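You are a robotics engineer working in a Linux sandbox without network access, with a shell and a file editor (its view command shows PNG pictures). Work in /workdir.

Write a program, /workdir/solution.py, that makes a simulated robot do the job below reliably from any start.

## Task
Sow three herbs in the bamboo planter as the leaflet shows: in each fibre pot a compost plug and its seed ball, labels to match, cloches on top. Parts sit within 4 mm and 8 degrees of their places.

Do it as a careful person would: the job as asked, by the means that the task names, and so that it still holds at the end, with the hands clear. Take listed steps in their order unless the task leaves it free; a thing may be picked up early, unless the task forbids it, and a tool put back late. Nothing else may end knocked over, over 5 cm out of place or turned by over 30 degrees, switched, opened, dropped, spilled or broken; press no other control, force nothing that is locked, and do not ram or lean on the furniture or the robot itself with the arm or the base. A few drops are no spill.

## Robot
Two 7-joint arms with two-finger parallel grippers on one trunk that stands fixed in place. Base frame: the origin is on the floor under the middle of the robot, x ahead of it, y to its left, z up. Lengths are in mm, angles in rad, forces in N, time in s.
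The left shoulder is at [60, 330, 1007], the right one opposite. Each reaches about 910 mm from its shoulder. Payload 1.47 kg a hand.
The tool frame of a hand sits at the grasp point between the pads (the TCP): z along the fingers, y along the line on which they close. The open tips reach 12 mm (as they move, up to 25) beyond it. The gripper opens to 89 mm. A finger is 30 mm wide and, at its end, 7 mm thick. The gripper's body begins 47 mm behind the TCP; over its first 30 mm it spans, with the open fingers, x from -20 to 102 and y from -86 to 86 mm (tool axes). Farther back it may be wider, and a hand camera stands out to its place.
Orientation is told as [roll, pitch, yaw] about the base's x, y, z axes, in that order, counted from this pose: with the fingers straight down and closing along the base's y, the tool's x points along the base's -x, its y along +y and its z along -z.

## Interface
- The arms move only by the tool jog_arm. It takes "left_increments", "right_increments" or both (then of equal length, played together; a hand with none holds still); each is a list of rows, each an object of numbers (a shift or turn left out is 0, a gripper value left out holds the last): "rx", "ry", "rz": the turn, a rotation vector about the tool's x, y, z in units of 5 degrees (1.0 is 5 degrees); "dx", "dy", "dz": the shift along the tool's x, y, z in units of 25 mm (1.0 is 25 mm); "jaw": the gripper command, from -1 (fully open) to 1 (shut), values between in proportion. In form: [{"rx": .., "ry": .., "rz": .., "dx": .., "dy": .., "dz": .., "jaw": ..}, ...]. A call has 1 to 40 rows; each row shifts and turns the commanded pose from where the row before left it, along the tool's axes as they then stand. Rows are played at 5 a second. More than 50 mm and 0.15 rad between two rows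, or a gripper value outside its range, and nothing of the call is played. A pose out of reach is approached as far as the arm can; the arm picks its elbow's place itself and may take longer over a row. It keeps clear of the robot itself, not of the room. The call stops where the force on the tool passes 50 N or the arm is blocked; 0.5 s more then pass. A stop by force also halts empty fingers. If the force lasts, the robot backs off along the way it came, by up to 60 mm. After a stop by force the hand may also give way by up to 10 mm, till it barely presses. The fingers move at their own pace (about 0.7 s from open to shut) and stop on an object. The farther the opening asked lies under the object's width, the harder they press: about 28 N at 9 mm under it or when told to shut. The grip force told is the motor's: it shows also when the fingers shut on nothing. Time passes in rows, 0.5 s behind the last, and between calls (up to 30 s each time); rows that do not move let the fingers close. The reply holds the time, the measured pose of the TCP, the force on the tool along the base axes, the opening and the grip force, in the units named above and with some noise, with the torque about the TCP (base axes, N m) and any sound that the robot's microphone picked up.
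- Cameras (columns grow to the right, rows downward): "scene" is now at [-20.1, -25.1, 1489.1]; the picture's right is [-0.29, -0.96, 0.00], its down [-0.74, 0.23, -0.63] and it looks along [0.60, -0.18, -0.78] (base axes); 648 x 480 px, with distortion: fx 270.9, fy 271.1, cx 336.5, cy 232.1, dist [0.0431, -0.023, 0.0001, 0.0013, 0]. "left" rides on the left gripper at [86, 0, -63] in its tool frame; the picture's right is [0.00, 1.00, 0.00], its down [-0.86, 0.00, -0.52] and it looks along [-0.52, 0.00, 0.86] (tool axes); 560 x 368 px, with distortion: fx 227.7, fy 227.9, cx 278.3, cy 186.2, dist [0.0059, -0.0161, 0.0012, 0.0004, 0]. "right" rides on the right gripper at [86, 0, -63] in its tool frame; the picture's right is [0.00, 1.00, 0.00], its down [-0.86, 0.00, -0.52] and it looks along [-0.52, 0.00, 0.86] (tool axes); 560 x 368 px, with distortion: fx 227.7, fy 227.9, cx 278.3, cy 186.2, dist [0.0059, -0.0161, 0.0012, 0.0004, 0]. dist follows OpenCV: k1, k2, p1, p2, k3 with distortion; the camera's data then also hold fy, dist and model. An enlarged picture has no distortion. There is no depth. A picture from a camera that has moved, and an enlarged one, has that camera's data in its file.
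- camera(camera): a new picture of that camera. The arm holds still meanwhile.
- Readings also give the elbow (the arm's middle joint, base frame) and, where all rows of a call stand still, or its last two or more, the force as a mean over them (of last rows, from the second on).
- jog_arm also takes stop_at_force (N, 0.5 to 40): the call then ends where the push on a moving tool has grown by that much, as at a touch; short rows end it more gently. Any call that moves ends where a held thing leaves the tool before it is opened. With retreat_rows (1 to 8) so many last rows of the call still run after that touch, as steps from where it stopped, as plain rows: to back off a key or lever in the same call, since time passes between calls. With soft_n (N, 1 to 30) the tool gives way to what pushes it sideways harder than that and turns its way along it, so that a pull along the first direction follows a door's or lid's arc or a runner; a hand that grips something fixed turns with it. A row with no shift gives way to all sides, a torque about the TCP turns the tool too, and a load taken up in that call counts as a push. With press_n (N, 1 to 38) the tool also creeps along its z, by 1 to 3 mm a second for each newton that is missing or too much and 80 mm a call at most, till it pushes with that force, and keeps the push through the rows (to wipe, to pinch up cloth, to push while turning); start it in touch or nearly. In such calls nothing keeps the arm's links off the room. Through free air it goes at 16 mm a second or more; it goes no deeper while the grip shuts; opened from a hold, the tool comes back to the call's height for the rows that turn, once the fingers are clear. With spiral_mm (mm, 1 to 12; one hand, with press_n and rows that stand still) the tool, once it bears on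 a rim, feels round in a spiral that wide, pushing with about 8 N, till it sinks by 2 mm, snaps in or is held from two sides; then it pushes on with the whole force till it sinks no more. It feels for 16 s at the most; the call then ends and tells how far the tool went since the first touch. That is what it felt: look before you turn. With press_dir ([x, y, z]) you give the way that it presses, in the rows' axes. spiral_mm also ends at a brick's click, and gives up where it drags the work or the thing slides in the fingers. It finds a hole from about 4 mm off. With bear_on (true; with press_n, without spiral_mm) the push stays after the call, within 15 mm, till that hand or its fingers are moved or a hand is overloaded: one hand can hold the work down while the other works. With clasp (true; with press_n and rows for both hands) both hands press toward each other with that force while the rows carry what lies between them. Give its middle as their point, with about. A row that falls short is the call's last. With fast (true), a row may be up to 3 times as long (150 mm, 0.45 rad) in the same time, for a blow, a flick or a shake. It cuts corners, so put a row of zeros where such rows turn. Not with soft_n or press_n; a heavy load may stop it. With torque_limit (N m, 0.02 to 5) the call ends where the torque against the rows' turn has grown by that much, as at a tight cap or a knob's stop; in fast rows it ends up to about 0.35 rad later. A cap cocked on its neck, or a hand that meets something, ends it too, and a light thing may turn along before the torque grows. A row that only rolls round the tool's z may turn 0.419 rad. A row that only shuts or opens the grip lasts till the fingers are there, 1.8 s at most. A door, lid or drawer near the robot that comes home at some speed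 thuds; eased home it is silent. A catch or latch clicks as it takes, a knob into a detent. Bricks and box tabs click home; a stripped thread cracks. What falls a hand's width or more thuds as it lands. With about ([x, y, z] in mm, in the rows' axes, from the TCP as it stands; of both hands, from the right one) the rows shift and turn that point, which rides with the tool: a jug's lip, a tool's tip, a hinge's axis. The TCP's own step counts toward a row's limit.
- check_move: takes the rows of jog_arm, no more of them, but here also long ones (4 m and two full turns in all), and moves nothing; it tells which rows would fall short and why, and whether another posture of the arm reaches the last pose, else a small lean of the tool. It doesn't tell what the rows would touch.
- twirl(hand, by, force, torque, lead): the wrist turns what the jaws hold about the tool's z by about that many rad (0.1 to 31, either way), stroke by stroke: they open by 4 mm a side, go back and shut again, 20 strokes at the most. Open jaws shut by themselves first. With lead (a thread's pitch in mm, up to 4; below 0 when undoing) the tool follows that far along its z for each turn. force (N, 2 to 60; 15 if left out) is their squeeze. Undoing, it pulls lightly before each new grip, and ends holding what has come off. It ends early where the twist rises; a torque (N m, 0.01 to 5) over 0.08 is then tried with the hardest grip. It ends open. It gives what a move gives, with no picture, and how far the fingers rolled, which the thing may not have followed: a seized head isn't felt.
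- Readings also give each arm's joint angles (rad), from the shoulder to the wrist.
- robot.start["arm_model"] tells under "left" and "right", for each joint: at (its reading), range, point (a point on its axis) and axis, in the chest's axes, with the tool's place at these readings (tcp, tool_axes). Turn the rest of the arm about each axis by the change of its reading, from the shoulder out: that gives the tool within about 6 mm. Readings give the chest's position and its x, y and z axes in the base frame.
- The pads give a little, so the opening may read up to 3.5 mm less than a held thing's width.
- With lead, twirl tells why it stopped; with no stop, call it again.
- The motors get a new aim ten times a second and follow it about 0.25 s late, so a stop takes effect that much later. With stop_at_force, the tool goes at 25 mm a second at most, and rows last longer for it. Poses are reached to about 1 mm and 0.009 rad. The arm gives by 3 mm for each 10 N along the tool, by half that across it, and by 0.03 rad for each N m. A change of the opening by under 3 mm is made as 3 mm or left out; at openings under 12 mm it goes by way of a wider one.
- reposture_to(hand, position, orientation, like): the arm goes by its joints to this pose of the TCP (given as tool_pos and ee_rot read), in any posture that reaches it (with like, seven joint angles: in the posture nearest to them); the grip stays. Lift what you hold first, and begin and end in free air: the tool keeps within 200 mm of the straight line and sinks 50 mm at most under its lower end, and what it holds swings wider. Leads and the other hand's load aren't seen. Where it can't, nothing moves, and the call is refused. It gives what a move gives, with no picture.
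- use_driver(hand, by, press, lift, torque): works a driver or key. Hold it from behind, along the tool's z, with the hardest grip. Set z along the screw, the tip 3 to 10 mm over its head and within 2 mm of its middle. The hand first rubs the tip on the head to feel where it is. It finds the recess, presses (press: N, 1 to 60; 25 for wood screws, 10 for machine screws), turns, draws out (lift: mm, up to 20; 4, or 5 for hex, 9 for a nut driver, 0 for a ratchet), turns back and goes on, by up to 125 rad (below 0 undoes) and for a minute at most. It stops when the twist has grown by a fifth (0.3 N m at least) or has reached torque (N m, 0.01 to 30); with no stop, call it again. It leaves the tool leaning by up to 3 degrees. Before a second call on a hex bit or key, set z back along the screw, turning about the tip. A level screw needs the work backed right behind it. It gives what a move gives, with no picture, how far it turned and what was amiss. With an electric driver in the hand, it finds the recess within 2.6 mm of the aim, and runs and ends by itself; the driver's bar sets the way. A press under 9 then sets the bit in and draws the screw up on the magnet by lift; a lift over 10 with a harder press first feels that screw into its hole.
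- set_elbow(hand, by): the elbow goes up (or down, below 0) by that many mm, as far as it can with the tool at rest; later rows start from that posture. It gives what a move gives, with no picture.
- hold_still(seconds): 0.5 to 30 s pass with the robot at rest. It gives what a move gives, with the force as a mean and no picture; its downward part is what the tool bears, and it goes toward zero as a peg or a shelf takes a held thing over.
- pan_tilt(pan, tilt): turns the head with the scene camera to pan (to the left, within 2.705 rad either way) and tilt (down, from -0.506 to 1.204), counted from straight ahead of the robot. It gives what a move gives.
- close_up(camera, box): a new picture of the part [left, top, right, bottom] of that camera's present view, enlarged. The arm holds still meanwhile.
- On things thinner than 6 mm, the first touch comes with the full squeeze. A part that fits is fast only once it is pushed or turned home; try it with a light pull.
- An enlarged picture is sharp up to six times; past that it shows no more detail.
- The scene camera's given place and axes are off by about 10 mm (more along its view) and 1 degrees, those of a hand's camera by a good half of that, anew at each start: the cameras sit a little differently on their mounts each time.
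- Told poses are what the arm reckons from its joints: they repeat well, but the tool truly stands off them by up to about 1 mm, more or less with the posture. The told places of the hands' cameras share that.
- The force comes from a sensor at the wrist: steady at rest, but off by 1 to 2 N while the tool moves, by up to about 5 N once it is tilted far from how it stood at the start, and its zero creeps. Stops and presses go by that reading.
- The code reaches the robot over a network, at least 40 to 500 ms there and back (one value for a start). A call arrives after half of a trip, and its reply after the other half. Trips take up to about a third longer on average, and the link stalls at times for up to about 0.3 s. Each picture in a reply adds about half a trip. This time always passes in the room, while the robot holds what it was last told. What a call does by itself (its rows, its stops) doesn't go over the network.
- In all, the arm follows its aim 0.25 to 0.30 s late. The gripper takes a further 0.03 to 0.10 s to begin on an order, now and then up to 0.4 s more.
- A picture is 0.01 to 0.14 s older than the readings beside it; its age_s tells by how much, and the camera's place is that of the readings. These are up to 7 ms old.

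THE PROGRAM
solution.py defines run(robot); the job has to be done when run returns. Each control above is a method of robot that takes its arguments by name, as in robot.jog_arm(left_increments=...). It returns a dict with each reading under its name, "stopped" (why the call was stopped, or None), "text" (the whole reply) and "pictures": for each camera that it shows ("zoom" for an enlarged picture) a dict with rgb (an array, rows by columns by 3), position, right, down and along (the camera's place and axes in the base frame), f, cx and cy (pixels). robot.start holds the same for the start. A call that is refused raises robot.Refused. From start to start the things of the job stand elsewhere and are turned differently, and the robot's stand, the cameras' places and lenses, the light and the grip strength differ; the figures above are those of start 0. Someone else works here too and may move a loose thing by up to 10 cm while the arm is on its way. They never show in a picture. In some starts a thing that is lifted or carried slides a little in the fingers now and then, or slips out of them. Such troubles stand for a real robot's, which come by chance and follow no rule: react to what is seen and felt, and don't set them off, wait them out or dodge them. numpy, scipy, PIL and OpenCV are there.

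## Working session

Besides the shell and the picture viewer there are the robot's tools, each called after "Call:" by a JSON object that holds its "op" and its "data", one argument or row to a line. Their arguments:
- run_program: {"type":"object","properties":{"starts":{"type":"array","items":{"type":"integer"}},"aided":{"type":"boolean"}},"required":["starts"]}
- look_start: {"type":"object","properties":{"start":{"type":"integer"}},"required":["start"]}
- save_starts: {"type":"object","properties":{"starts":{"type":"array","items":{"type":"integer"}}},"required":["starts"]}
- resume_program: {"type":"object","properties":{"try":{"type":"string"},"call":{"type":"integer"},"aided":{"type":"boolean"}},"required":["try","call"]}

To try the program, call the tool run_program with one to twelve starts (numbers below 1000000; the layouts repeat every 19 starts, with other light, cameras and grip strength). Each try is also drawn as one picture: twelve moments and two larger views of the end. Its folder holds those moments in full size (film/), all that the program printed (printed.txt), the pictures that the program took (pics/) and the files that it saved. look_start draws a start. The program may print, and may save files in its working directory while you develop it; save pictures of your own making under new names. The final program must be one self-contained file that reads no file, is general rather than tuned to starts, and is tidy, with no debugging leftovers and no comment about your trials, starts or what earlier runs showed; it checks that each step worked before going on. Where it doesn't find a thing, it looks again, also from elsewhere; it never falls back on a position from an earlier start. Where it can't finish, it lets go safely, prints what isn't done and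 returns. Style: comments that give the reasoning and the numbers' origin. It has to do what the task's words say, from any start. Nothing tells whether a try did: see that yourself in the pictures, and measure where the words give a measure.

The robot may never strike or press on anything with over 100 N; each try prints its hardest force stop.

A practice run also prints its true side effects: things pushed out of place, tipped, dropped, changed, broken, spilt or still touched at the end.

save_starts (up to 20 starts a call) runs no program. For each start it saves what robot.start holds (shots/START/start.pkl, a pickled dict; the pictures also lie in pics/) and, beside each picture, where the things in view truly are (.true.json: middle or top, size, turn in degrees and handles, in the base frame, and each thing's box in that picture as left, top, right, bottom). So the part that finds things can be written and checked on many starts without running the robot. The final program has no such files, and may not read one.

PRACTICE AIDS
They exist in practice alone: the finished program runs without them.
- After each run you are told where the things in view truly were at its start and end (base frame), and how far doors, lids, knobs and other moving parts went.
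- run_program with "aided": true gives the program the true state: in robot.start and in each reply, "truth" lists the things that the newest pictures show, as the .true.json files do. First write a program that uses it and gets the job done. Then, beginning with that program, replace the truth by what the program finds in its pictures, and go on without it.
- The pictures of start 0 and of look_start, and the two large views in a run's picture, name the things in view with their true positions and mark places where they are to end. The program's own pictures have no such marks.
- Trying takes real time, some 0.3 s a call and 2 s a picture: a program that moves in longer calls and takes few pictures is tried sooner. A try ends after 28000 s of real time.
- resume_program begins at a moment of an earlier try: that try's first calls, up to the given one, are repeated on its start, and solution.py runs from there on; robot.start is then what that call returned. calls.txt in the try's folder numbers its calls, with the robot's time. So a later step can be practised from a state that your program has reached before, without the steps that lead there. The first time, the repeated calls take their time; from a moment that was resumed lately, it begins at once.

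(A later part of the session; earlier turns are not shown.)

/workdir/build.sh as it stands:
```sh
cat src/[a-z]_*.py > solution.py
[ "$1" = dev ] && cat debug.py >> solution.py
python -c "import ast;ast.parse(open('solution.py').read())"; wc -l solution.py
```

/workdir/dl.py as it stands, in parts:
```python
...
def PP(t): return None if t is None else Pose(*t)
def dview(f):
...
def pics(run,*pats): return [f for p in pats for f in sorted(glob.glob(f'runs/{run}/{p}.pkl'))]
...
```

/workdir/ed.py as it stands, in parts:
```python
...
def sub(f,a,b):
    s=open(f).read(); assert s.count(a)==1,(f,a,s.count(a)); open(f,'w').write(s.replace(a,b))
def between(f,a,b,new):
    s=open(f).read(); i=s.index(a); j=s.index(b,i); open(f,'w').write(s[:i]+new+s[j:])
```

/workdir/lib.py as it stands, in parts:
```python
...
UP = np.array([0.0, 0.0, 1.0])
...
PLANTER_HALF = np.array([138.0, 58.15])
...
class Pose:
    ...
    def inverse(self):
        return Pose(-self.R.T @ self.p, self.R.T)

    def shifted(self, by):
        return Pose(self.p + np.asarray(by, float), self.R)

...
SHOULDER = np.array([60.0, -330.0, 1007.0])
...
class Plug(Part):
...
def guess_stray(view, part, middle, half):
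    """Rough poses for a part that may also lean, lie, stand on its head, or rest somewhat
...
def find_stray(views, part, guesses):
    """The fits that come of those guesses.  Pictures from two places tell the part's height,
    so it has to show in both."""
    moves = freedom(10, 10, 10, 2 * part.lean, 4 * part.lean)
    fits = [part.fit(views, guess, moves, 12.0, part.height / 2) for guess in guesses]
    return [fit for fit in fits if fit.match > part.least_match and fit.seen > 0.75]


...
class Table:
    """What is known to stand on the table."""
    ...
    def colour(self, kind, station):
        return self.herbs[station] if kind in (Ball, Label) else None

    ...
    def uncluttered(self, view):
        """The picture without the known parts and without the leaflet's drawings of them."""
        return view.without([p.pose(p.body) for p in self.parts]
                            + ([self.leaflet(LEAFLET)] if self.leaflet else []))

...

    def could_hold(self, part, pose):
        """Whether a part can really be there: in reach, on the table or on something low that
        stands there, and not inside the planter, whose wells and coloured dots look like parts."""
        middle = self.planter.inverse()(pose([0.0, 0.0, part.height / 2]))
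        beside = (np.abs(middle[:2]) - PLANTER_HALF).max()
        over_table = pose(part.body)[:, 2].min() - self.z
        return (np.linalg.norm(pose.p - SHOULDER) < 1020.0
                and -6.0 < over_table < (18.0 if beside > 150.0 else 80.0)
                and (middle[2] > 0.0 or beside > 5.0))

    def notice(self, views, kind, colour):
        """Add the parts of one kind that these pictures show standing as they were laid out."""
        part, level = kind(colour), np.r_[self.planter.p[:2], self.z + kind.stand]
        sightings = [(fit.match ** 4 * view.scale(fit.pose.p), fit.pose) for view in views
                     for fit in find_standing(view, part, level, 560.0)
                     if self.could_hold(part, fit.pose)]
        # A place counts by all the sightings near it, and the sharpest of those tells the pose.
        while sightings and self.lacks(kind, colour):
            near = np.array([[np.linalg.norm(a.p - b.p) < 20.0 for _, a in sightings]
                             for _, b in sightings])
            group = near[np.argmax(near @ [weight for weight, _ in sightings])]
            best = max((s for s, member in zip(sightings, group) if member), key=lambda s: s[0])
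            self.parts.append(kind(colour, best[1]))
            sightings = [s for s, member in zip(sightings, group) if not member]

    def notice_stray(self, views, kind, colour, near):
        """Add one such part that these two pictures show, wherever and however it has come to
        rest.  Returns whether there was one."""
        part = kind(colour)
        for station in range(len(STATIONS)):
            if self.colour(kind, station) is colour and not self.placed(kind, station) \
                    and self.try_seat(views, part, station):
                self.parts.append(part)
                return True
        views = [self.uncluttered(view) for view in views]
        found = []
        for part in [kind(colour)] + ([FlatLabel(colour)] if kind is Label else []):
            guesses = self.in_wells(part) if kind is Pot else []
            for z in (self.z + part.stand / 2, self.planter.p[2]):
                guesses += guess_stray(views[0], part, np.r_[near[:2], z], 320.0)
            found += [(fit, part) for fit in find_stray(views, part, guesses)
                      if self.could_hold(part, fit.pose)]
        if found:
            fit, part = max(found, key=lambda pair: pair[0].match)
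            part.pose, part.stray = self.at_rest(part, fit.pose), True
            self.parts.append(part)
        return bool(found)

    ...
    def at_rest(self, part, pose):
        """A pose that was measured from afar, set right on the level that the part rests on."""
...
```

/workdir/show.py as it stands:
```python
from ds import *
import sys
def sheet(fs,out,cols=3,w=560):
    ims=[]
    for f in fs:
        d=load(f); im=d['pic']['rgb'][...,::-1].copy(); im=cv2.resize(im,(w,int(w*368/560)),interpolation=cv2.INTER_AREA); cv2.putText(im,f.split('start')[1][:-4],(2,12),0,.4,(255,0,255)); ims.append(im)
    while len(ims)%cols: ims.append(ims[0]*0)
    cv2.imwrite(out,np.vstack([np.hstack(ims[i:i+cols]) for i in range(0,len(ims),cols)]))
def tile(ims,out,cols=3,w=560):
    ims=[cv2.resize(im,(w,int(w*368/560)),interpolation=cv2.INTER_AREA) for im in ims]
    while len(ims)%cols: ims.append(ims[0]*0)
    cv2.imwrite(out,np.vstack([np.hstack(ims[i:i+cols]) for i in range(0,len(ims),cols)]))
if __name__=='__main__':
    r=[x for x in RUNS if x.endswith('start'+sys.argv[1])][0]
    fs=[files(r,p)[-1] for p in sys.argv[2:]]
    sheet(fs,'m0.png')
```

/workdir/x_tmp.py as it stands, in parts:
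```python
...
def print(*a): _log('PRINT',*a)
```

View /workdir/m0.png

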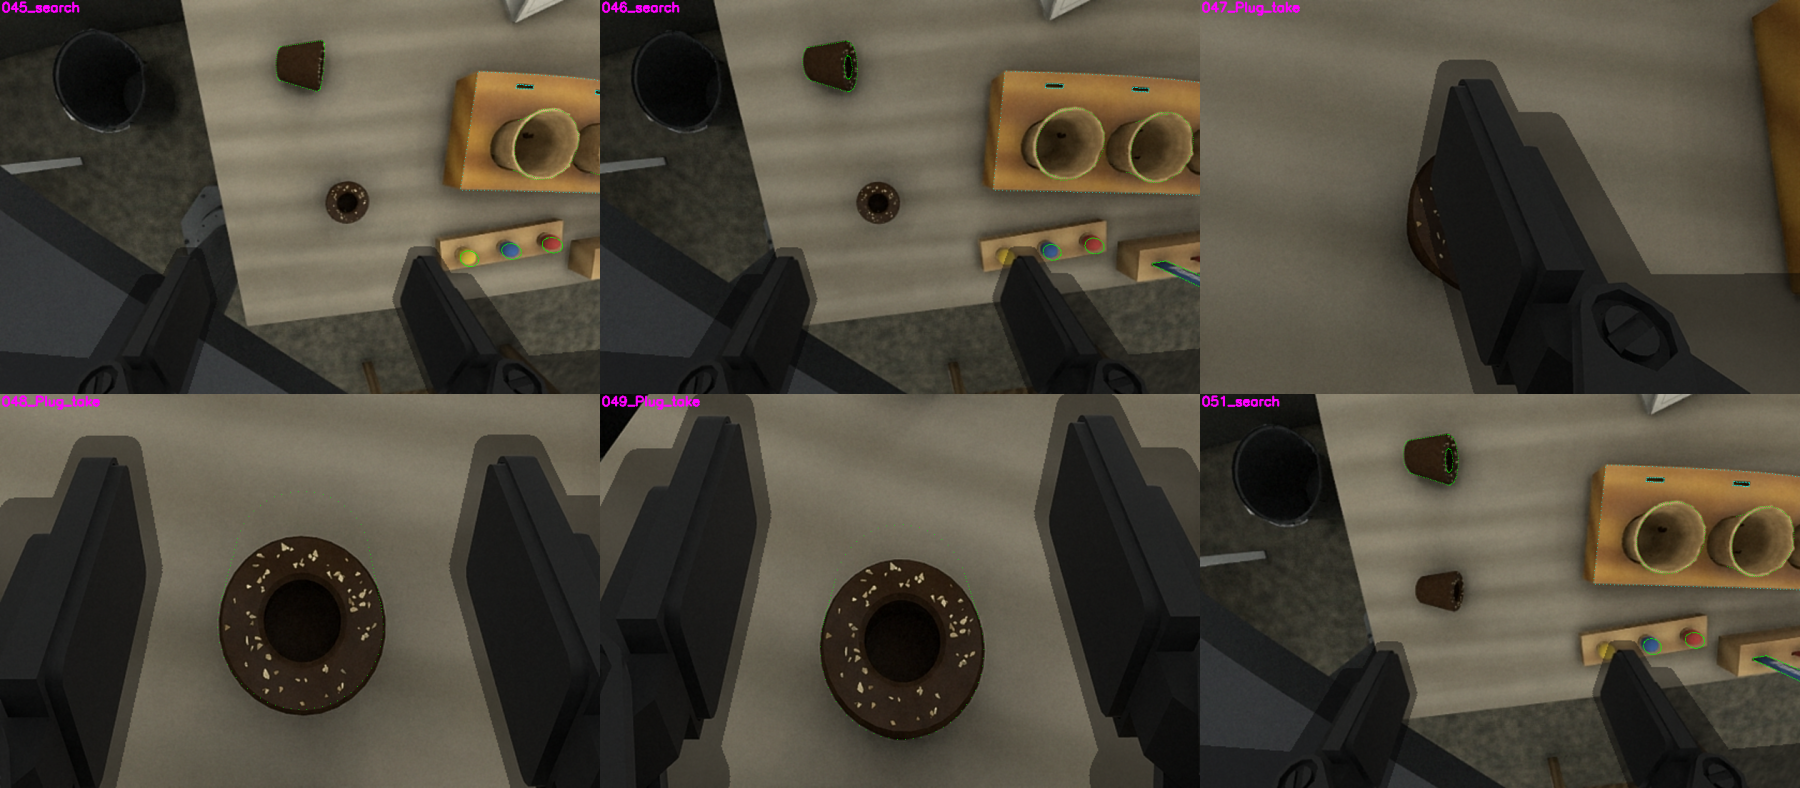

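```bash
cd /workdir; cat ed.py; cat t_stray2.py; cat dl.py; tail -5 stray2.txt
```

```text
A,B,C,D,E=['/workdir/src/'+n+'.py' for n in('a_head','b_view','c_parts','d_arm','e_job')]
def sub(f,a,b):
    s=open(f).read(); assert s.count(a)==1,(f,a,s.count(a)); open(f,'w').write(s.replace(a,b))
def between(f,a,b,new):
    s=open(f).read(); i=s.index(a); j=s.index(b,i); open(f,'w').write(s[:i]+new+s[j:])
"old against new stray search on all saved search pairs that have the truth"
import sys,re,time,importlib,pickle
from dl import *
import lib,lib_old
from multiprocessing import Pool
def run1(L_,a,kindname):
    out=[]
    L=[dview(f) for f in a];e=L[-1][0]
    T=L_.Table(PP(e['planter']));T.leaflet=PP(e['leaflet'])
    T.parts=[]
    for q in e['P']:
        p=getattr(L_,type(q).__name__)(q.colour and getattr(L_,q.colour.__name__),q.pose);p.station=q.station;p.sunk=q.sunk;T.parts.append(p)
    for kind in L_.STEPS:
        for col in (L_.HERBS if kind in(L_.Ball,L_.Label) else (None,)):
            if T.lacks(kind,col)>0 and not out:
                t=time.time();r=T.notice_stray([v for _,v in L],kind,col,L[0][0]['pose'][0]);t=time.time()-t;d=None;tilt=None
                if r:
                    p=T.parts[-1];tr=[x for x in e['truth'] or [] if kind.name in x['name']]
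                    tilt=round(p.pose.tilt)
                    if tr: x=min(tr,key=lambda x:np.linalg.norm(p.middle-x['centre']));d=round(np.linalg.norm(p.middle-x['centre']),1);tilt=(tilt,x['tilt'])
                out=[kind.__name__,r,d,tilt,round(t,1)]
    return out
def job(a):
    try: return a[1],run1(lib_old,a,''),run1(lib,a,'')
    except Exception as x: return a[1],[],[repr(x)]
if __name__=='__main__':
    jobs=[]
    for run in sorted(glob.glob(sys.argv[2])):
        fs=sorted(glob.glob(run+'/*_search.pkl'))[:int(sys.argv[1])]; i=0
        while i+1<len(fs):
            if int(fs[i+1].split('/')[-1][:3])==int(fs[i].split('/')[-1][:3])+1: jobs.append((fs[i],fs[i+1])); i+=2
            else: i+=1
    print(len(jobs),flush=True)
    R=Pool(2).map(job,jobs,1);pickle.dump(R,open('stray2.pkl','wb'))
    for f,o,n in R:
        if o[:2]!=n[:2] or (o and o[2] is not None and n[2] is not None and abs(o[2]-n[2])>3): print(f[5:],o,n)
    for k in('Pot','Plug','Ball','Label','Cloche'): print(k,[(round(np.mean([r[i][4] for r in R if r[i][:1]==[k]] or [0]),1),sum(r[i][1] for r in R if r[i][:1]==[k]),sum(r[i][:1]==[k] for r in R)) for i in(1,2)])
"helpers for runs made with debug.py"
from dv import *
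from show import tile
import lib
def PP(t): return None if t is None else Pose(*t)
def dview(f):
    d=load(f); v=View(d['pic'],PP(d['mount']) if d['cam']=='right' else None,d['gains'] if d['cam']=='right' else 1.0)
    if d['cam']=='right':
        for b in hand_boxes(d['width'])[:6]: v.hide(PP(d['pose'])(box_corners(*b)),2.0)
    ps=[]
    for k,c,p,st,sunk,held in d['parts']:
        q=getattr(lib,k)(c and getattr(lib,c),PP(p)); q.station=st; q.sunk=sunk; q.held=held
        if held: q.pose=PP(d['pose'])@PP(d['grip'])
        ps.append(q)
    d['P']=ps; return d,v
def pics(run,*pats): return [f for p in pats for f in sorted(glob.glob(f'runs/{run}/{p}.pkl'))]
def overlay(f,s=1.5):
    d,v=dview(f); im=draw(v,lambda v,p:[],None,s=s)
    if d['planter']: draw(v,planter_outline(False),PP(d['planter']),im,s,(255,255,0))
    for p in d['P']:
        if v.sees(p.middle[None])[0] or p.held: draw(v,p.outline,p.pose,im,s,(0,0,255) if p.held else (0,255,0))
    cv2.putText(im,f.split('/')[-1][:-4],(2,16),0,.6,(255,0,255),2); return im
if __name__=='__main__':
    fs=pics(sys.argv[1],*[(p.zfill(3)+'_*' if p.isdigit() else p) for p in sys.argv[2:]]); tile([overlay(f) for f in fs[:12]],'m0.png',3 if len(fs)>4 else 2,600 if len(fs)>4 else 840)
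Pot [(np.float64(6.2), 41, 49), (np.float64(10.5), 41, 49)]
Plug [(np.float64(2.2), 19, 19), (np.float64(3.8), 19, 19)]
Ball [(np.float64(0.2), 4, 4), (np.float64(0.2), 4, 4)]
Label [(np.float64(7.0), 49, 51), (np.float64(13.0), 49, 51)]
Cloche [(np.float64(3.6), 26, 36), (np.float64(6.7), 26, 36)]
```

```bash
cd /workdir; cat src/[a-z]_*.py > lib_old.py; python - <<'EOF'
from ed import *
between(E,"    def could_hold(self, part, pose):","    def notice(self",'''    def beside_planter(self, part, pose):
        """How far the part's middle is outside the planter's border."""
        middle = self.planter.inverse()(pose([0.0, 0.0, part.height / 2]))
        return (np.abs(middle[:2]) - PLANTER_HALF).max()

    def could_hold(self, part, pose):
        """Whether a part can really be there: in reach, on the table or on something low that
        stands there, and not inside the planter, whose wells and coloured dots look like parts."""
        beside = self.beside_planter(part, pose)
        over_table = pose(part.body)[:, 2].min() - self.z
        return (np.linalg.norm(pose.p - SHOULDER) < 1020.0
                and -6.0 < over_table < (18.0 if beside > 150.0 else 80.0)
                and (pose([0.0, 0.0, part.height / 2])[2] > self.planter.p[2] or beside > 5.0))

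    def footing(self, part, pose):
        """The way up to the level that the part rests on, or None if there is none within 6 mm."""
        levels = [self.z, self.z + part.stand]
        if self.beside_planter(part, pose) < 5.0:
            levels.append(self.planter.p[2])
        gap = min(np.array(levels) - pose(part.body)[:, 2].min(), key=abs)
        return gap if abs(gap) < 6.0 else None

''')
sub(E,'''            found += [(fit, part) for fit in find_stray(views, part, guesses)
                      if self.could_hold(part, fit.pose)]
        if found:
            fit, part = max(found, key=lambda pair: pair[0].match)
            part.pose, part.stray = self.at_rest(part, fit.pose), True
''','''            # From above, a pot or a plug shows only its rim, as it would on its head in mid-air.
            found += [(fit.match - 0.1 * (self.footing(part, fit.pose) is None), fit.pose, part)
                      for fit in find_stray(views, part, guesses)
                      if self.could_hold(part, fit.pose)]
        if found:
            _, pose, part = max(found, key=lambda sighting: sighting[0])
            part.pose, part.stray = self.at_rest(part, pose), True
''')
sub(E,'''        gaps = np.array([self.z, self.z + part.stand, self.planter.p[2]]) \\
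            - pose(part.body)[:, 2].min()
        gap = min(gaps, key=abs)
        return pose.shifted(gap * UP) if abs(gap) < 6.0 else pose
''','''        return pose.shifted((self.footing(part, pose) or 0.0) * UP)
''')
EOF
cat src/[a-z]_*.py > lib.py; awk 'length>100' src/*.py; time timeout 560 python t_stray2.py 40 'runs/06[13]_*'
```

```text
74
Pot [(np.float64(11.5), 25, 34), (np.float64(11.4), 25, 34)]
Plug [(np.float64(2.6), 22, 40), (np.float64(2.6), 22, 40)]
Ball [(np.float64(0.0), 0, 0), (np.float64(0.0), 0, 0)]
Label [(np.float64(0.0), 0, 0), (np.float64(0.0), 0, 0)]
Cloche [(np.float64(0.0), 0, 0), (np.float64(0.0), 0, 0)]
real	8m15.266s
user	16m14.163s
sys	0m6.955s
```

```bash
cd /workdir; cat > t_x.py <<'EOF'
from dl import *
import lib,lib_old
a=pics('063_start7','045_*','046_*')
for L_ in (lib_old,lib):
  for near in ([426.2,-49.8,765],[430,-55,765],[420,-45,765],[422,-60,765]):
    L=[dview(f) for f in a];e=L[-1][0]
    T=L_.Table(PP(e['planter']));T.leaflet=PP(e['leaflet'])
    T.parts=[]
    for q in e['P']:
        p=getattr(L_,type(q).__name__)(q.colour and getattr(L_,q.colour.__name__),q.pose);p.station=q.station;p.sunk=q.sunk;T.parts.append(p)
    r=T.notice_stray([v for _,v in L],L_.Plug,None,np.array(near,float));p=T.parts[-1];print(L_.__name__,r,p.pose.p.round(),round(p.pose.tilt))
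EOF
python t_x.py
```

```text
lib_old True [432. -60. 740.] 0
lib_old True [432. -60. 740.] 0
lib_old True [432. -60. 740.] 0
lib_old True [432. -60. 740.] 0
lib True [432. -60. 740.] 0
lib True [432. -60. 740.] 0
lib True [432. -60. 740.] 0
lib True [432. -60. 740.] 0
```

```bash
cd /workdir; cat > t_x.py <<'EOF'
from dl import *
import lib
a=pics('063_start7','045_*','046_*')
L=[dview(f) for f in a];e=L[-1][0]
T=lib.Table(PP(e['planter']));T.leaflet=PP(e['leaflet']);T.parts=e['P']
views=[T.uncluttered(v) for _,v in L];part=lib.Plug();g=[]
for z in (T.z,T.planter.p[2]): g+=lib.guess_stray(views[0],part,np.array([426.2,-49.8,z]),320.)
for f in sorted(lib.find_stray(views,part,g),key=lambda f:-f.match)[:14]: print(round(f.match,3),f.pose.p.round(),round(f.pose.tilt),T.could_hold(part,f.pose),T.footing(part,f.pose))
EOF
python t_x.py
```

```text
0.992 [432. -60. 741.] 1 True -0.7698228773509754
0.985 [432. -60. 741.] 1 True -1.3284216682628767
0.967 [437. -54. 818.] 169 True None
```

```bash
cd /workdir; sh build.sh; awk 'length>100' solution.py; grep -c "_log\|debug" solution.py; python -m pyflakes solution.py 2>&1 | head; rm -rf src_v7; cp -r src src_v7
```

```text
1828 solution.py
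0
python3.13: No module named pyflakes
```

Call:
{"op": "run_program", "data": {
  "starts": [112,113,114,115,116,117,118,119,120,121,122,123]
}}

```text
start 112: the program ran to its end; ended at 530 s after 300 calls; force stops 0; side effects: none; picture: runs/064_start112/film.png
truly, at the start (base frame, mm): bamboo planter middle [684.0, -216.0, 757.0], turned -50.0 degrees; fibre pot middle [366.0, -121.0, 769.0], turned -41.0 degrees; compost plug middle [329.0, -39.0, 761.0], turned -54.0 degrees; red seed ball middle [548.0, -289.0, 761.0], turned -46.0 degrees; red basil label middle [668.0, -376.0, 794.0], turned -42.0 degrees; clear cloche middle [751.0, -529.0, 780.0], turned -42.0 degrees; fibre pot middle [489.0, -99.0, 769.0], turned -39.0 degrees; compost plug middle [413.0, -60.0, 761.0], turned -52.0 degrees; yellow seed ball middle [479.0, -217.0, 761.0], turned -46.0 degrees; yellow dill label middle [706.0, -409.0, 794.0], turned -42.0 degrees; clear cloche middle [864.0, -355.0, 780.0], turned -53.0 degrees; fibre pot middle [567.0, -45.0, 769.0], turned -44.0 degrees; compost plug middle [482.0, 53.0, 761.0], turned -43.0 degrees; blue seed ball middle [514.0, -253.0, 761.0], turned -46.0 degrees; blue parsley label middle [631.0, -342.0, 794.0], turned -42.0 degrees; clear cloche middle [907.0, -473.0, 780.0], turned -57.0 degrees
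truly, at the end (base frame, mm): bamboo planter middle [684.0, -216.0, 757.0], turned -50.0 degrees; fibre pot middle [620.0, -155.0, 777.0], turned -5.0 degrees; compost plug middle [620.0, -154.0, 772.0], turned -64.0 degrees; red seed ball middle [619.0, -153.0, 791.0], turned -30.0 degrees; red basil label middle [663.0, -120.0, 794.0], turned -50.0 degrees; clear cloche middle [675.0, -223.0, 814.0], turned -42.0 degrees; fibre pot middle [676.0, -221.0, 777.0], turned -37.0 degrees; compost plug middle [732.0, -291.0, 772.0], turned -54.0 degrees; yellow seed ball middle [676.0, -223.0, 791.0], turned -46.0 degrees; yellow dill label middle [718.0, -187.0, 794.0], turned -50.0 degrees; clear cloche middle [620.0, -154.0, 814.0], turned -83.0 degrees; fibre pot middle [733.0, -291.0, 777.0], turned -74.0 degrees; compost plug middle [676.0, -222.0, 772.0], turned -42.0 degrees; blue seed ball middle [731.0, -290.0, 791.0], turned -46.0 degrees; blue parsley label middle [776.0, -254.0, 795.0], turned -51.0 degrees; clear cloche middle [731.0, -290.0, 814.0], turned -73.0 degrees
Station 3: the compost plug is not where it was.

start 113: the program ran to its end; ended at 739 s after 426 calls; force stops 0; side effects: none; picture: runs/064_start113/film.png
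truly, at the start (base frame, mm): bamboo planter middle [655.0, -230.0, 757.0], turned -34.0 degrees; fibre pot middle [402.0, -157.0, 769.0], turned -45.0 degrees; compost plug middle [338.0, -109.0, 761.0], turned -60.0 degrees; red seed ball middle [523.0, -291.0, 761.0], turned -40.0 degrees; red basil label middle [640.0, -403.0, 794.0], turned -42.0 degrees; clear cloche middle [756.0, -521.0, 780.0], turned -54.0 degrees; fibre pot middle [473.0, -89.0, 769.0], turned -42.0 degrees; compost plug middle [401.0, -37.0, 761.0], turned -63.0 degrees; yellow seed ball middle [447.0, -227.0, 761.0], turned -40.0 degrees; yellow dill label middle [676.0, -436.0, 794.0], turned -42.0 degrees; clear cloche middle [842.0, -346.0, 780.0], turned -36.0 degrees; fibre pot middle [540.0, -29.0, 769.0], turned -44.0 degrees; compost plug middle [478.0, 28.0, 761.0], turned -72.0 degrees; blue seed ball middle [485.0, -259.0, 761.0], turned -40.0 degrees; blue parsley label middle [603.0, -369.0, 794.0], turned -42.0 degrees; clear cloche middle [914.0, -462.0, 780.0], turned -21.0 degrees
truly, at the end (base frame, mm): bamboo planter middle [655.0, -230.0, 757.0], turned -34.0 degrees; fibre pot middle [575.0, -191.0, 777.0], turned -45.0 degrees; compost plug middle [577.0, -190.0, 772.0], turned -61.0 degrees; red seed ball middle [576.0, -190.0, 791.0], turned -55.0 degrees; red basil label middle [608.0, -142.0, 794.0], turned -34.0 degrees; clear cloche middle [648.0, -239.0, 814.0], turned -54.0 degrees; fibre pot middle [649.0, -239.0, 777.0], turned -43.0 degrees; compost plug middle [649.0, -239.0, 772.0], turned -88.0 degrees; yellow seed ball middle [650.0, -239.0, 791.0], turned -39.0 degrees; yellow dill label middle [680.0, -190.0, 794.0], turned -34.0 degrees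; clear cloche middle [575.0, -190.0, 814.0], turned -51.0 degrees; fibre pot middle [722.0, -288.0, 777.0], turned -74.0 degrees; compost plug middle [722.0, -289.0, 772.0], turned -76.0 degrees; blue seed ball middle [722.0, -288.0, 791.0], turned -40.0 degrees; blue parsley label middle [755.0, -240.0, 794.0], turned -34.0 degrees; clear cloche middle [722.0, -288.0, 814.0], turned -36.0 degrees
Station 2: the compost plug slipped out of the fingers.
Station 1: the red label slipped out of the fingers.
Station 1: the red label does not go into its place.

start 114: the program ran to its end; ended at 460 s after 270 calls; force stops 0; side effects: none; picture: runs/064_start114/film.png
truly, at the start (base frame, mm): bamboo planter middle [674.0, -210.0, 757.0], turned -43.0 degrees; fibre pot middle [415.0, -159.0, 769.0], turned -40.0 degrees; compost plug middle [337.0, -95.0, 761.0], turned -16.0 degrees; red seed ball middle [547.0, -326.0, 761.0], turned -36.0 degrees; red basil label middle [666.0, -356.0, 794.0], turned -44.0 degrees; clear cloche middle [720.0, -494.0, 780.0], turned -43.0 degrees; fibre pot middle [475.0, -88.0, 769.0], turned -46.0 degrees; compost plug middle [404.0, -31.0, 761.0], turned -44.0 degrees; yellow seed ball middle [466.0, -267.0, 761.0], turned -36.0 degrees; yellow dill label middle [702.0, -391.0, 794.0], turned -44.0 degrees; clear cloche middle [826.0, -371.0, 780.0], turned -29.0 degrees; fibre pot middle [633.0, 6.0, 769.0], turned -67.0 degrees; compost plug middle [471.0, 27.0, 761.0], turned -17.0 degrees; blue seed ball middle [506.0, -297.0, 761.0], turned -36.0 degrees; blue parsley label middle [630.0, -322.0, 794.0], turned -44.0 degrees; clear cloche middle [847.0, -565.0, 780.0], turned -40.0 degrees
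truly, at the end (base frame, mm): bamboo planter middle [674.0, -210.0, 757.0], turned -43.0 degrees; fibre pot middle [603.0, -159.0, 777.0], turned -39.0 degrees; compost plug middle [603.0, -159.0, 772.0], turned -16.0 degrees; red seed ball middle [603.0, -158.0, 791.0], turned -36.0 degrees; red basil label middle [642.0, -116.0, 794.0], turned -43.0 degrees; clear cloche middle [666.0, -218.0, 814.0], turned -43.0 degrees; fibre pot middle [667.0, -218.0, 777.0], turned -16.0 degrees; compost plug middle [667.0, -219.0, 772.0], turned -44.0 degrees; yellow seed ball middle [667.0, -219.0, 791.0], turned -36.0 degrees; yellow dill label middle [706.0, -176.0, 794.0], turned -43.0 degrees; clear cloche middle [602.0, -157.0, 814.0], turned -59.0 degrees; fibre pot middle [732.0, -278.0, 777.0], turned -66.0 degrees; compost plug middle [731.0, -279.0, 772.0], turned -18.0 degrees; blue seed ball middle [731.0, -279.0, 791.0], turned -36.0 degrees; blue parsley label middle [770.0, -237.0, 795.0], turned -43.0 degrees; clear cloche middle [730.0, -277.0, 814.0], turned -56.0 degrees

start 115: the program ran to its end; ended at 486 s after 284 calls; force stops 0; side effects: none; picture: runs/064_start115/film.png
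truly, at the start (base frame, mm): bamboo planter middle [675.0, -230.0, 757.0], turned -47.0 degrees; fibre pot middle [362.0, -131.0, 769.0], turned -35.0 degrees; compost plug middle [315.0, -64.0, 761.0], turned -23.0 degrees; red seed ball middle [555.0, -277.0, 761.0], turned -31.0 degrees; red basil label middle [649.0, -365.0, 794.0], turned -45.0 degrees; clear cloche middle [746.0, -478.0, 780.0], turned -50.0 degrees; fibre pot middle [450.0, -68.0, 769.0], turned -31.0 degrees; compost plug middle [389.0, -17.0, 761.0], turned -42.0 degrees; yellow seed ball middle [470.0, -225.0, 761.0], turned -31.0 degrees; yellow dill label middle [684.0, -401.0, 794.0], turned -45.0 degrees; clear cloche middle [818.0, -402.0, 780.0], turned -51.0 degrees; fibre pot middle [550.0, -28.0, 769.0], turned -31.0 degrees; compost plug middle [479.0, 78.0, 761.0], turned -43.0 degrees; blue seed ball middle [512.0, -251.0, 761.0], turned -31.0 degrees; blue parsley label middle [614.0, -330.0, 794.0], turned -45.0 degrees; clear cloche middle [841.0, -550.0, 780.0], turned -50.0 degrees
truly, at the end (base frame, mm): bamboo planter middle [675.0, -230.0, 757.0], turned -47.0 degrees; fibre pot middle [608.0, -173.0, 777.0], turned -34.0 degrees; compost plug middle [607.0, -174.0, 772.0], turned -27.0 degrees; red seed ball middle [607.0, -173.0, 791.0], turned -1.0 degrees; red basil label middle [649.0, -135.0, 794.0], turned -47.0 degrees; clear cloche middle [668.0, -238.0, 814.0], turned -49.0 degrees; fibre pot middle [727.0, -302.0, 777.0], turned -16.0 degrees; compost plug middle [727.0, -303.0, 772.0], turned -40.0 degrees; yellow seed ball middle [668.0, -238.0, 791.0], turned -31.0 degrees; yellow dill label middle [711.0, -198.0, 794.0], turned -47.0 degrees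; clear cloche middle [607.0, -172.0, 814.0], turned -66.0 degrees; fibre pot middle [668.0, -238.0, 777.0], turned -17.0 degrees; compost plug middle [667.0, -238.0, 772.0], turned -42.0 degrees; blue seed ball middle [728.0, -302.0, 791.0], turned -32.0 degrees; blue parsley label middle [769.0, -264.0, 794.0], turned -47.0 degrees; clear cloche middle [727.0, -302.0, 814.0], turned -65.0 degrees
Station 3: the fibre pot is not where it was.

start 116: the program ran to its end; ended at 485 s after 282 calls; force stops 0; side effects: none; picture: runs/064_start116/film.png
truly, at the start (base frame, mm): bamboo planter middle [650.0, -238.0, 757.0], turned -51.0 degrees; fibre pot middle [393.0, -155.0, 769.0], turned -65.0 degrees; compost plug middle [311.0, -63.0, 761.0], turned -13.0 degrees; red seed ball middle [531.0, -322.0, 761.0], turned -44.0 degrees; red basil label middle [626.0, -399.0, 794.0], turned -52.0 degrees; clear cloche middle [736.0, -513.0, 780.0], turned -48.0 degrees; fibre pot middle [475.0, -97.0, 769.0], turned -37.0 degrees; compost plug middle [407.0, -55.0, 761.0], turned -38.0 degrees; yellow seed ball middle [459.0, -253.0, 761.0], turned -44.0 degrees; yellow dill label middle [657.0, -438.0, 794.0], turned -52.0 degrees; clear cloche middle [848.0, -357.0, 780.0], turned -48.0 degrees; fibre pot middle [542.0, -25.0, 769.0], turned -34.0 degrees; compost plug middle [487.0, 55.0, 761.0], turned -9.0 degrees; blue seed ball middle [495.0, -288.0, 761.0], turned -44.0 degrees; blue parsley label middle [595.0, -360.0, 794.0], turned -52.0 degrees; clear cloche middle [867.0, -540.0, 780.0], turned -28.0 degrees
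truly, at the end (base frame, mm): bamboo planter middle [650.0, -239.0, 757.0], turned -51.0 degrees; fibre pot middle [587.0, -177.0, 777.0], turned -62.0 degrees; compost plug middle [586.0, -176.0, 772.0], turned -10.0 degrees; red seed ball middle [586.0, -177.0, 791.0], turned -28.0 degrees; red basil label middle [632.0, -141.0, 794.0], turned -51.0 degrees; clear cloche middle [641.0, -247.0, 814.0], turned -48.0 degrees; fibre pot middle [698.0, -315.0, 777.0], turned -37.0 degrees; compost plug middle [697.0, -314.0, 772.0], turned -35.0 degrees; yellow seed ball middle [642.0, -246.0, 791.0], turned -44.0 degrees; yellow dill label middle [688.0, -209.0, 794.0], turned -51.0 degrees; clear cloche middle [586.0, -177.0, 814.0], turned -78.0 degrees; fibre pot middle [642.0, -246.0, 777.0], turned -33.0 degrees; compost plug middle [642.0, -246.0, 772.0], turned -8.0 degrees; blue seed ball middle [697.0, -314.0, 791.0], turned -29.0 degrees; blue parsley label middle [741.0, -280.0, 794.0], turned -51.0 degrees; clear cloche middle [697.0, -314.0, 814.0], turned -42.0 degrees

start 117: the program ran to its end; ended at 444 s after 272 calls; force stops 0; side effects: none; picture: runs/064_start117/film.png
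truly, at the start (base frame, mm): bamboo planter middle [659.0, -210.0, 757.0], turned -38.0 degrees; fibre pot middle [410.0, -175.0, 769.0], turned -47.0 degrees; compost plug middle [315.0, -103.0, 761.0], turned -37.0 degrees; red seed ball middle [547.0, -286.0, 761.0], turned -28.0 degrees; red basil label middle [650.0, -374.0, 794.0], turned -42.0 degrees; clear cloche middle [742.0, -470.0, 780.0], turned -43.0 degrees; fibre pot middle [481.0, -94.0, 769.0], turned -35.0 degrees; compost plug middle [379.0, -71.0, 761.0], turned -55.0 degrees; yellow seed ball middle [459.0, -239.0, 761.0], turned -28.0 degrees; yellow dill label middle [687.0, -407.0, 794.0], turned -42.0 degrees; clear cloche middle [803.0, -366.0, 780.0], turned -19.0 degrees; fibre pot middle [565.0, 23.0, 769.0], turned -71.0 degrees; compost plug middle [448.0, 67.0, 761.0], turned -58.0 degrees; blue seed ball middle [503.0, -263.0, 761.0], turned -28.0 degrees; blue parsley label middle [613.0, -340.0, 794.0], turned -42.0 degrees; clear cloche middle [895.0, -510.0, 780.0], turned -22.0 degrees
truly, at the end (base frame, mm): bamboo planter middle [659.0, -210.0, 757.0], turned -38.0 degrees; fibre pot middle [653.0, -219.0, 777.0], turned -47.0 degrees; compost plug middle [584.0, -164.0, 772.0], turned -35.0 degrees; red seed ball middle [583.0, -164.0, 791.0], turned 2.0 degrees; red basil label middle [619.0, -120.0, 794.0], turned -38.0 degrees; clear cloche middle [652.0, -218.0, 814.0], turned -43.0 degrees; fibre pot middle [723.0, -273.0, 777.0], turned -35.0 degrees; compost plug middle [722.0, -273.0, 772.0], turned -88.0 degrees; yellow seed ball middle [653.0, -218.0, 791.0], turned -28.0 degrees; yellow dill label middle [687.0, -176.0, 794.0], turned -38.0 degrees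; clear cloche middle [584.0, -163.0, 814.0], turned -55.0 degrees; fibre pot middle [583.0, -166.0, 777.0], turned -69.0 degrees; compost plug middle [653.0, -218.0, 772.0], turned -63.0 degrees; blue seed ball middle [723.0, -273.0, 791.0], turned -28.0 degrees; blue parsley label middle [756.0, -230.0, 794.0], turned -38.0 degrees; clear cloche middle [722.0, -272.0, 814.0], turned -37.0 degrees

start 118: the program ran to its end; ended at 686 s after 311 calls; force stops 0; side effects: none; picture: runs/064_start118/film.png
truly, at the start (base frame, mm): bamboo planter middle [662.0, -196.0, 757.0], turned -45.0 degrees; fibre pot middle [392.0, -155.0, 769.0], turned -44.0 degrees; compost plug middle [321.0, -102.0, 761.0], turned -60.0 degrees; red seed ball middle [542.0, -341.0, 761.0], turned -47.0 degrees; red basil label middle [646.0, -406.0, 794.0], turned -64.0 degrees; clear cloche middle [766.0, -523.0, 780.0], turned -59.0 degrees; fibre pot middle [452.0, -85.0, 769.0], turned -40.0 degrees; compost plug middle [369.0, -44.0, 761.0], turned -66.0 degrees; yellow seed ball middle [474.0, -267.0, 761.0], turned -47.0 degrees; yellow dill label middle [668.0, -451.0, 794.0], turned -64.0 degrees; clear cloche middle [822.0, -352.0, 780.0], turned -57.0 degrees; fibre pot middle [558.0, 35.0, 769.0], turned -52.0 degrees; compost plug middle [464.0, 52.0, 761.0], turned -30.0 degrees; blue seed ball middle [508.0, -304.0, 761.0], turned -47.0 degrees; blue parsley label middle [624.0, -361.0, 794.0], turned -64.0 degrees; clear cloche middle [855.0, -473.0, 780.0], turned -42.0 degrees
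truly, at the end (base frame, mm): bamboo planter middle [662.0, -196.0, 757.0], turned -45.0 degrees; fibre pot middle [592.0, -144.0, 777.0], turned -39.0 degrees; compost plug middle [655.0, -206.0, 772.0], turned -60.0 degrees; red seed ball middle [593.0, -142.0, 791.0], turned -47.0 degrees; red basil label middle [630.0, -102.0, 794.0], turned -45.0 degrees; clear cloche middle [717.0, -266.0, 814.0], turned -59.0 degrees; fibre pot middle [718.0, -266.0, 777.0], turned -10.0 degrees; compost plug middle [718.0, -267.0, 772.0], turned -62.0 degrees; yellow seed ball middle [654.0, -204.0, 791.0], turned -47.0 degrees; yellow dill label middle [696.0, -163.0, 794.0], turned -44.0 degrees; clear cloche middle [591.0, -142.0, 814.0], turned -87.0 degrees; fibre pot middle [655.0, -204.0, 777.0], turned -52.0 degrees; compost plug middle [592.0, -143.0, 772.0], turned 0.0 degrees; blue seed ball middle [717.0, -267.0, 791.0], turned -47.0 degrees; blue parsley label middle [757.0, -226.0, 794.0], turned -45.0 degrees; clear cloche middle [654.0, -204.0, 814.0], turned -57.0 degrees
Station 3: the compost plug slipped out of the fingers.

start 119: the program ran to its end; ended at 530 s after 294 calls; force stops 0; side effects: none; picture: runs/064_start119/film.png
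truly, at the start (base frame, mm): bamboo planter middle [661.0, -236.0, 757.0], turned -56.0 degrees; fibre pot middle [401.0, -163.0, 769.0], turned -74.0 degrees; compost plug middle [332.0, -100.0, 761.0], turned -69.0 degrees; red seed ball middle [523.0, -323.0, 761.0], turned -45.0 degrees; red basil label middle [626.0, -393.0, 794.0], turned -48.0 degrees; clear cloche middle [746.0, -492.0, 780.0], turned -47.0 degrees; fibre pot middle [492.0, -119.0, 769.0], turned -37.0 degrees; compost plug middle [376.0, -37.0, 761.0], turned -45.0 degrees; yellow seed ball middle [452.0, -252.0, 761.0], turned -45.0 degrees; yellow dill label middle [659.0, -430.0, 794.0], turned -48.0 degrees; clear cloche middle [855.0, -355.0, 780.0], turned -39.0 degrees; fibre pot middle [604.0, 12.0, 769.0], turned -55.0 degrees; compost plug middle [519.0, 75.0, 761.0], turned -23.0 degrees; blue seed ball middle [487.0, -288.0, 761.0], turned -45.0 degrees; blue parsley label middle [592.0, -356.0, 794.0], turned -48.0 degrees; clear cloche middle [837.0, -564.0, 780.0], turned -51.0 degrees
truly, at the end (base frame, mm): bamboo planter middle [661.0, -236.0, 757.0], turned -56.0 degrees; fibre pot middle [602.0, -168.0, 777.0], turned -72.0 degrees; compost plug middle [701.0, -316.0, 772.0], turned -73.0 degrees; red seed ball middle [603.0, -168.0, 791.0], turned -45.0 degrees; red basil label middle [652.0, -136.0, 794.0], turned -56.0 degrees; clear cloche middle [651.0, -242.0, 814.0], turned -76.0 degrees; fibre pot middle [700.0, -316.0, 777.0], turned -37.0 degrees; compost plug middle [603.0, -169.0, 772.0], turned -43.0 degrees; yellow seed ball middle [652.0, -243.0, 791.0], turned -45.0 degrees; yellow dill label middle [700.0, -210.0, 794.0], turned -56.0 degrees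; clear cloche middle [601.0, -169.0, 814.0], turned -99.0 degrees; fibre pot middle [651.0, -243.0, 777.0], turned -54.0 degrees; compost plug middle [652.0, -242.0, 772.0], turned -20.0 degrees; blue seed ball middle [701.0, -316.0, 791.0], turned -45.0 degrees; blue parsley label middle [749.0, -283.0, 794.0], turned -56.0 degrees; clear cloche middle [700.0, -316.0, 814.0], turned -81.0 degrees
Station 1: the fibre pot is not where it was.

start 120: the program ran to its end; ended at 678 s after 317 calls; force stops 0; side effects: none; picture: runs/064_start120/film.png
truly, at the start (base frame, mm): bamboo planter middle [642.0, -233.0, 757.0], turned -33.0 degrees; fibre pot middle [408.0, -159.0, 769.0], turned -52.0 degrees; compost plug middle [311.0, -74.0, 761.0], turned -54.0 degrees; red seed ball middle [523.0, -292.0, 761.0], turned -43.0 degrees; red basil label middle [611.0, -388.0, 794.0], turned -47.0 degrees; clear cloche middle [761.0, -519.0, 780.0], turned -35.0 degrees; fibre pot middle [469.0, -92.0, 769.0], turned -43.0 degrees; compost plug middle [375.0, -39.0, 761.0], turned -60.0 degrees; yellow seed ball middle [450.0, -224.0, 761.0], turned -43.0 degrees; yellow dill label middle [644.0, -425.0, 794.0], turned -47.0 degrees; clear cloche middle [900.0, -318.0, 780.0], turned -34.0 degrees; fibre pot middle [526.0, -19.0, 769.0], turned -56.0 degrees; compost plug middle [444.0, 28.0, 761.0], turned -14.0 degrees; blue seed ball middle [486.0, -258.0, 761.0], turned -43.0 degrees; blue parsley label middle [577.0, -351.0, 794.0], turned -47.0 degrees; clear cloche middle [893.0, -490.0, 780.0], turned -41.0 degrees
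truly, at the end (base frame, mm): bamboo planter middle [642.0, -233.0, 757.0], turned -33.0 degrees; fibre pot middle [636.0, -242.0, 777.0], turned -51.0 degrees; compost plug middle [636.0, -242.0, 772.0], turned -52.0 degrees; red seed ball middle [563.0, -195.0, 791.0], turned 5.0 degrees; red basil label middle [592.0, -148.0, 794.0], turned -33.0 degrees; clear cloche middle [635.0, -242.0, 814.0], turned -50.0 degrees; fibre pot middle [710.0, -290.0, 777.0], turned -73.0 degrees; compost plug middle [710.0, -290.0, 772.0], turned -61.0 degrees; yellow seed ball middle [637.0, -241.0, 791.0], turned -44.0 degrees; yellow dill label middle [666.0, -196.0, 794.0], turned -33.0 degrees; clear cloche middle [561.0, -194.0, 814.0], turned -48.0 degrees; fibre pot middle [562.0, -195.0, 777.0], turned -56.0 degrees; compost plug middle [562.0, -193.0, 772.0], turned 106.0 degrees; blue seed ball middle [710.0, -289.0, 791.0], turned -73.0 degrees; blue parsley label middle [741.0, -242.0, 794.0], turned -33.0 degrees; clear cloche middle [709.0, -290.0, 814.0], turned -56.0 degrees
Station 3: the compost plug slipped out of the fingers.

start 121: the program ran to its end; ended at 474 s after 262 calls; force stops 0; side effects: none; picture: runs/064_start121/film.png
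truly, at the start (base frame, mm): bamboo planter middle [644.0, -226.0, 757.0], turned -54.0 degrees; fibre pot middle [411.0, -162.0, 769.0], turned -41.0 degrees; compost plug middle [332.0, -113.0, 761.0], turned -20.0 degrees; red seed ball middle [539.0, -293.0, 761.0], turned -43.0 degrees; red basil label middle [605.0, -399.0, 794.0], turned -46.0 degrees; clear cloche middle [742.0, -472.0, 780.0], turned -35.0 degrees; fibre pot middle [481.0, -109.0, 769.0], turned -42.0 degrees; compost plug middle [381.0, -53.0, 761.0], turned -30.0 degrees; yellow seed ball middle [466.0, -225.0, 761.0], turned -43.0 degrees; yellow dill label middle [640.0, -434.0, 794.0], turned -46.0 degrees; clear cloche middle [827.0, -337.0, 780.0], turned -58.0 degrees; fibre pot middle [604.0, 24.0, 769.0], turned -69.0 degrees; compost plug middle [452.0, 44.0, 761.0], turned -31.0 degrees; blue seed ball middle [503.0, -259.0, 761.0], turned -43.0 degrees; blue parsley label middle [570.0, -363.0, 794.0], turned -46.0 degrees; clear cloche middle [863.0, -513.0, 780.0], turned -23.0 degrees
truly, at the end (base frame, mm): bamboo planter middle [644.0, -226.0, 757.0], turned -54.0 degrees; fibre pot middle [635.0, -233.0, 777.0], turned -43.0 degrees; compost plug middle [634.0, -234.0, 772.0], turned -16.0 degrees; red seed ball middle [583.0, -161.0, 791.0], turned -73.0 degrees; red basil label middle [628.0, -129.0, 794.0], turned -54.0 degrees; clear cloche middle [634.0, -232.0, 814.0], turned -50.0 degrees; fibre pot middle [687.0, -304.0, 777.0], turned -87.0 degrees; compost plug middle [686.0, -305.0, 772.0], turned -30.0 degrees; yellow seed ball middle [636.0, -233.0, 791.0], turned -42.0 degrees; yellow dill label middle [682.0, -198.0, 794.0], turned -54.0 degrees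; clear cloche middle [584.0, -161.0, 814.0], turned -99.0 degrees; fibre pot middle [583.0, -161.0, 777.0], turned -70.0 degrees; compost plug middle [584.0, -163.0, 772.0], turned -31.0 degrees; blue seed ball middle [687.0, -304.0, 791.0], turned -43.0 degrees; blue parsley label middle [733.0, -271.0, 794.0], turned -54.0 degrees; clear cloche middle [686.0, -304.0, 814.0], turned -52.0 degrees

start 122: the program ran to its end; ended at 508 s after 301 calls; force stops 0; side effects: none; picture: runs/064_start122/film.png
truly, at the start (base frame, mm): bamboo planter middle [659.0, -216.0, 757.0], turned -43.0 degrees; fibre pot middle [388.0, -172.0, 769.0], turned -46.0 degrees; compost plug middle [347.0, -93.0, 761.0], turned -31.0 degrees; red seed ball middle [552.0, -273.0, 761.0], turned -42.0 degrees; red basil label middle [654.0, -378.0, 794.0], turned -42.0 degrees; clear cloche middle [751.0, -473.0, 780.0], turned -46.0 degrees; fibre pot middle [492.0, -104.0, 769.0], turned -38.0 degrees; compost plug middle [401.0, -52.0, 761.0], turned -40.0 degrees; yellow seed ball middle [478.0, -207.0, 761.0], turned -42.0 degrees; yellow dill label middle [691.0, -411.0, 794.0], turned -42.0 degrees; clear cloche middle [883.0, -345.0, 780.0], turned -69.0 degrees; fibre pot middle [539.0, -25.0, 769.0], turned -60.0 degrees; compost plug middle [466.0, 55.0, 761.0], turned -60.0 degrees; blue seed ball middle [515.0, -240.0, 761.0], turned -42.0 degrees; blue parsley label middle [617.0, -344.0, 794.0], turned -42.0 degrees; clear cloche middle [849.0, -520.0, 780.0], turned -31.0 degrees
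truly, at the end (base frame, mm): bamboo planter middle [659.0, -216.0, 757.0], turned -43.0 degrees; fibre pot middle [587.0, -163.0, 777.0], turned -46.0 degrees; compost plug middle [652.0, -223.0, 772.0], turned -29.0 degrees; red seed ball middle [588.0, -163.0, 791.0], turned -73.0 degrees; red basil label middle [627.0, -122.0, 794.0], turned -43.0 degrees; clear cloche middle [652.0, -223.0, 814.0], turned -46.0 degrees; fibre pot middle [716.0, -283.0, 777.0], turned -24.0 degrees; compost plug middle [717.0, -283.0, 772.0], turned -60.0 degrees; yellow seed ball middle [652.0, -223.0, 791.0], turned -42.0 degrees; yellow dill label middle [689.0, -184.0, 794.0], turned -43.0 degrees; clear cloche middle [587.0, -163.0, 814.0], turned -99.0 degrees; fibre pot middle [651.0, -224.0, 777.0], turned -59.0 degrees; compost plug middle [588.0, -163.0, 772.0], turned -60.0 degrees; blue seed ball middle [717.0, -283.0, 791.0], turned -87.0 degrees; blue parsley label middle [754.0, -244.0, 794.0], turned -43.0 degrees; clear cloche middle [715.0, -283.0, 814.0], turned -61.0 degrees
Station 3: the compost plug is not where it was.

start 123: the program ran to its end; ended at 514 s after 275 calls; force stops 0; side effects: none; picture: runs/064_start123/film.png
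truly, at the start (base frame, mm): bamboo planter middle [664.0, -217.0, 757.0], turned -67.0 degrees; fibre pot middle [385.0, -145.0, 769.0], turned -38.0 degrees; compost plug middle [327.0, -76.0, 761.0], turned -36.0 degrees; red seed ball middle [525.0, -286.0, 761.0], turned -47.0 degrees; red basil label middle [604.0, -395.0, 794.0], turned -45.0 degrees; clear cloche middle [733.0, -472.0, 780.0], turned -45.0 degrees; fibre pot middle [498.0, -103.0, 769.0], turned -45.0 degrees; compost plug middle [382.0, -27.0, 761.0], turned -54.0 degrees; yellow seed ball middle [457.0, -213.0, 761.0], turned -47.0 degrees; yellow dill label middle [639.0, -430.0, 794.0], turned -45.0 degrees; clear cloche middle [829.0, -396.0, 780.0], turned -47.0 degrees; fibre pot middle [605.0, 23.0, 769.0], turned -51.0 degrees; compost plug middle [432.0, 36.0, 761.0], turned -54.0 degrees; blue seed ball middle [491.0, -249.0, 761.0], turned -47.0 degrees; blue parsley label middle [569.0, -359.0, 794.0], turned -45.0 degrees; clear cloche middle [817.0, -536.0, 780.0], turned -37.0 degrees
truly, at the end (base frame, mm): bamboo planter middle [664.0, -217.0, 757.0], turned -67.0 degrees; fibre pot middle [619.0, -141.0, 777.0], turned -39.0 degrees; compost plug middle [620.0, -140.0, 772.0], turned -38.0 degrees; red seed ball middle [620.0, -141.0, 791.0], turned -16.0 degrees; red basil label middle [670.0, -119.0, 794.0], turned -67.0 degrees; clear cloche middle [654.0, -221.0, 814.0], turned -46.0 degrees; fibre pot middle [690.0, -301.0, 777.0], turned -45.0 degrees; compost plug middle [690.0, -302.0, 772.0], turned -22.0 degrees; yellow seed ball middle [656.0, -220.0, 791.0], turned -46.0 degrees; yellow dill label middle [705.0, -200.0, 794.0], turned -67.0 degrees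; clear cloche middle [620.0, -140.0, 814.0], turned -107.0 degrees; fibre pot middle [655.0, -221.0, 777.0], turned -50.0 degrees; compost plug middle [655.0, -222.0, 772.0], turned -52.0 degrees; blue seed ball middle [690.0, -302.0, 791.0], turned -47.0 degrees; blue parsley label middle [742.0, -280.0, 794.0], turned -67.0 degrees; clear cloche middle [689.0, -302.0, 814.0], turned -67.0 degrees
```

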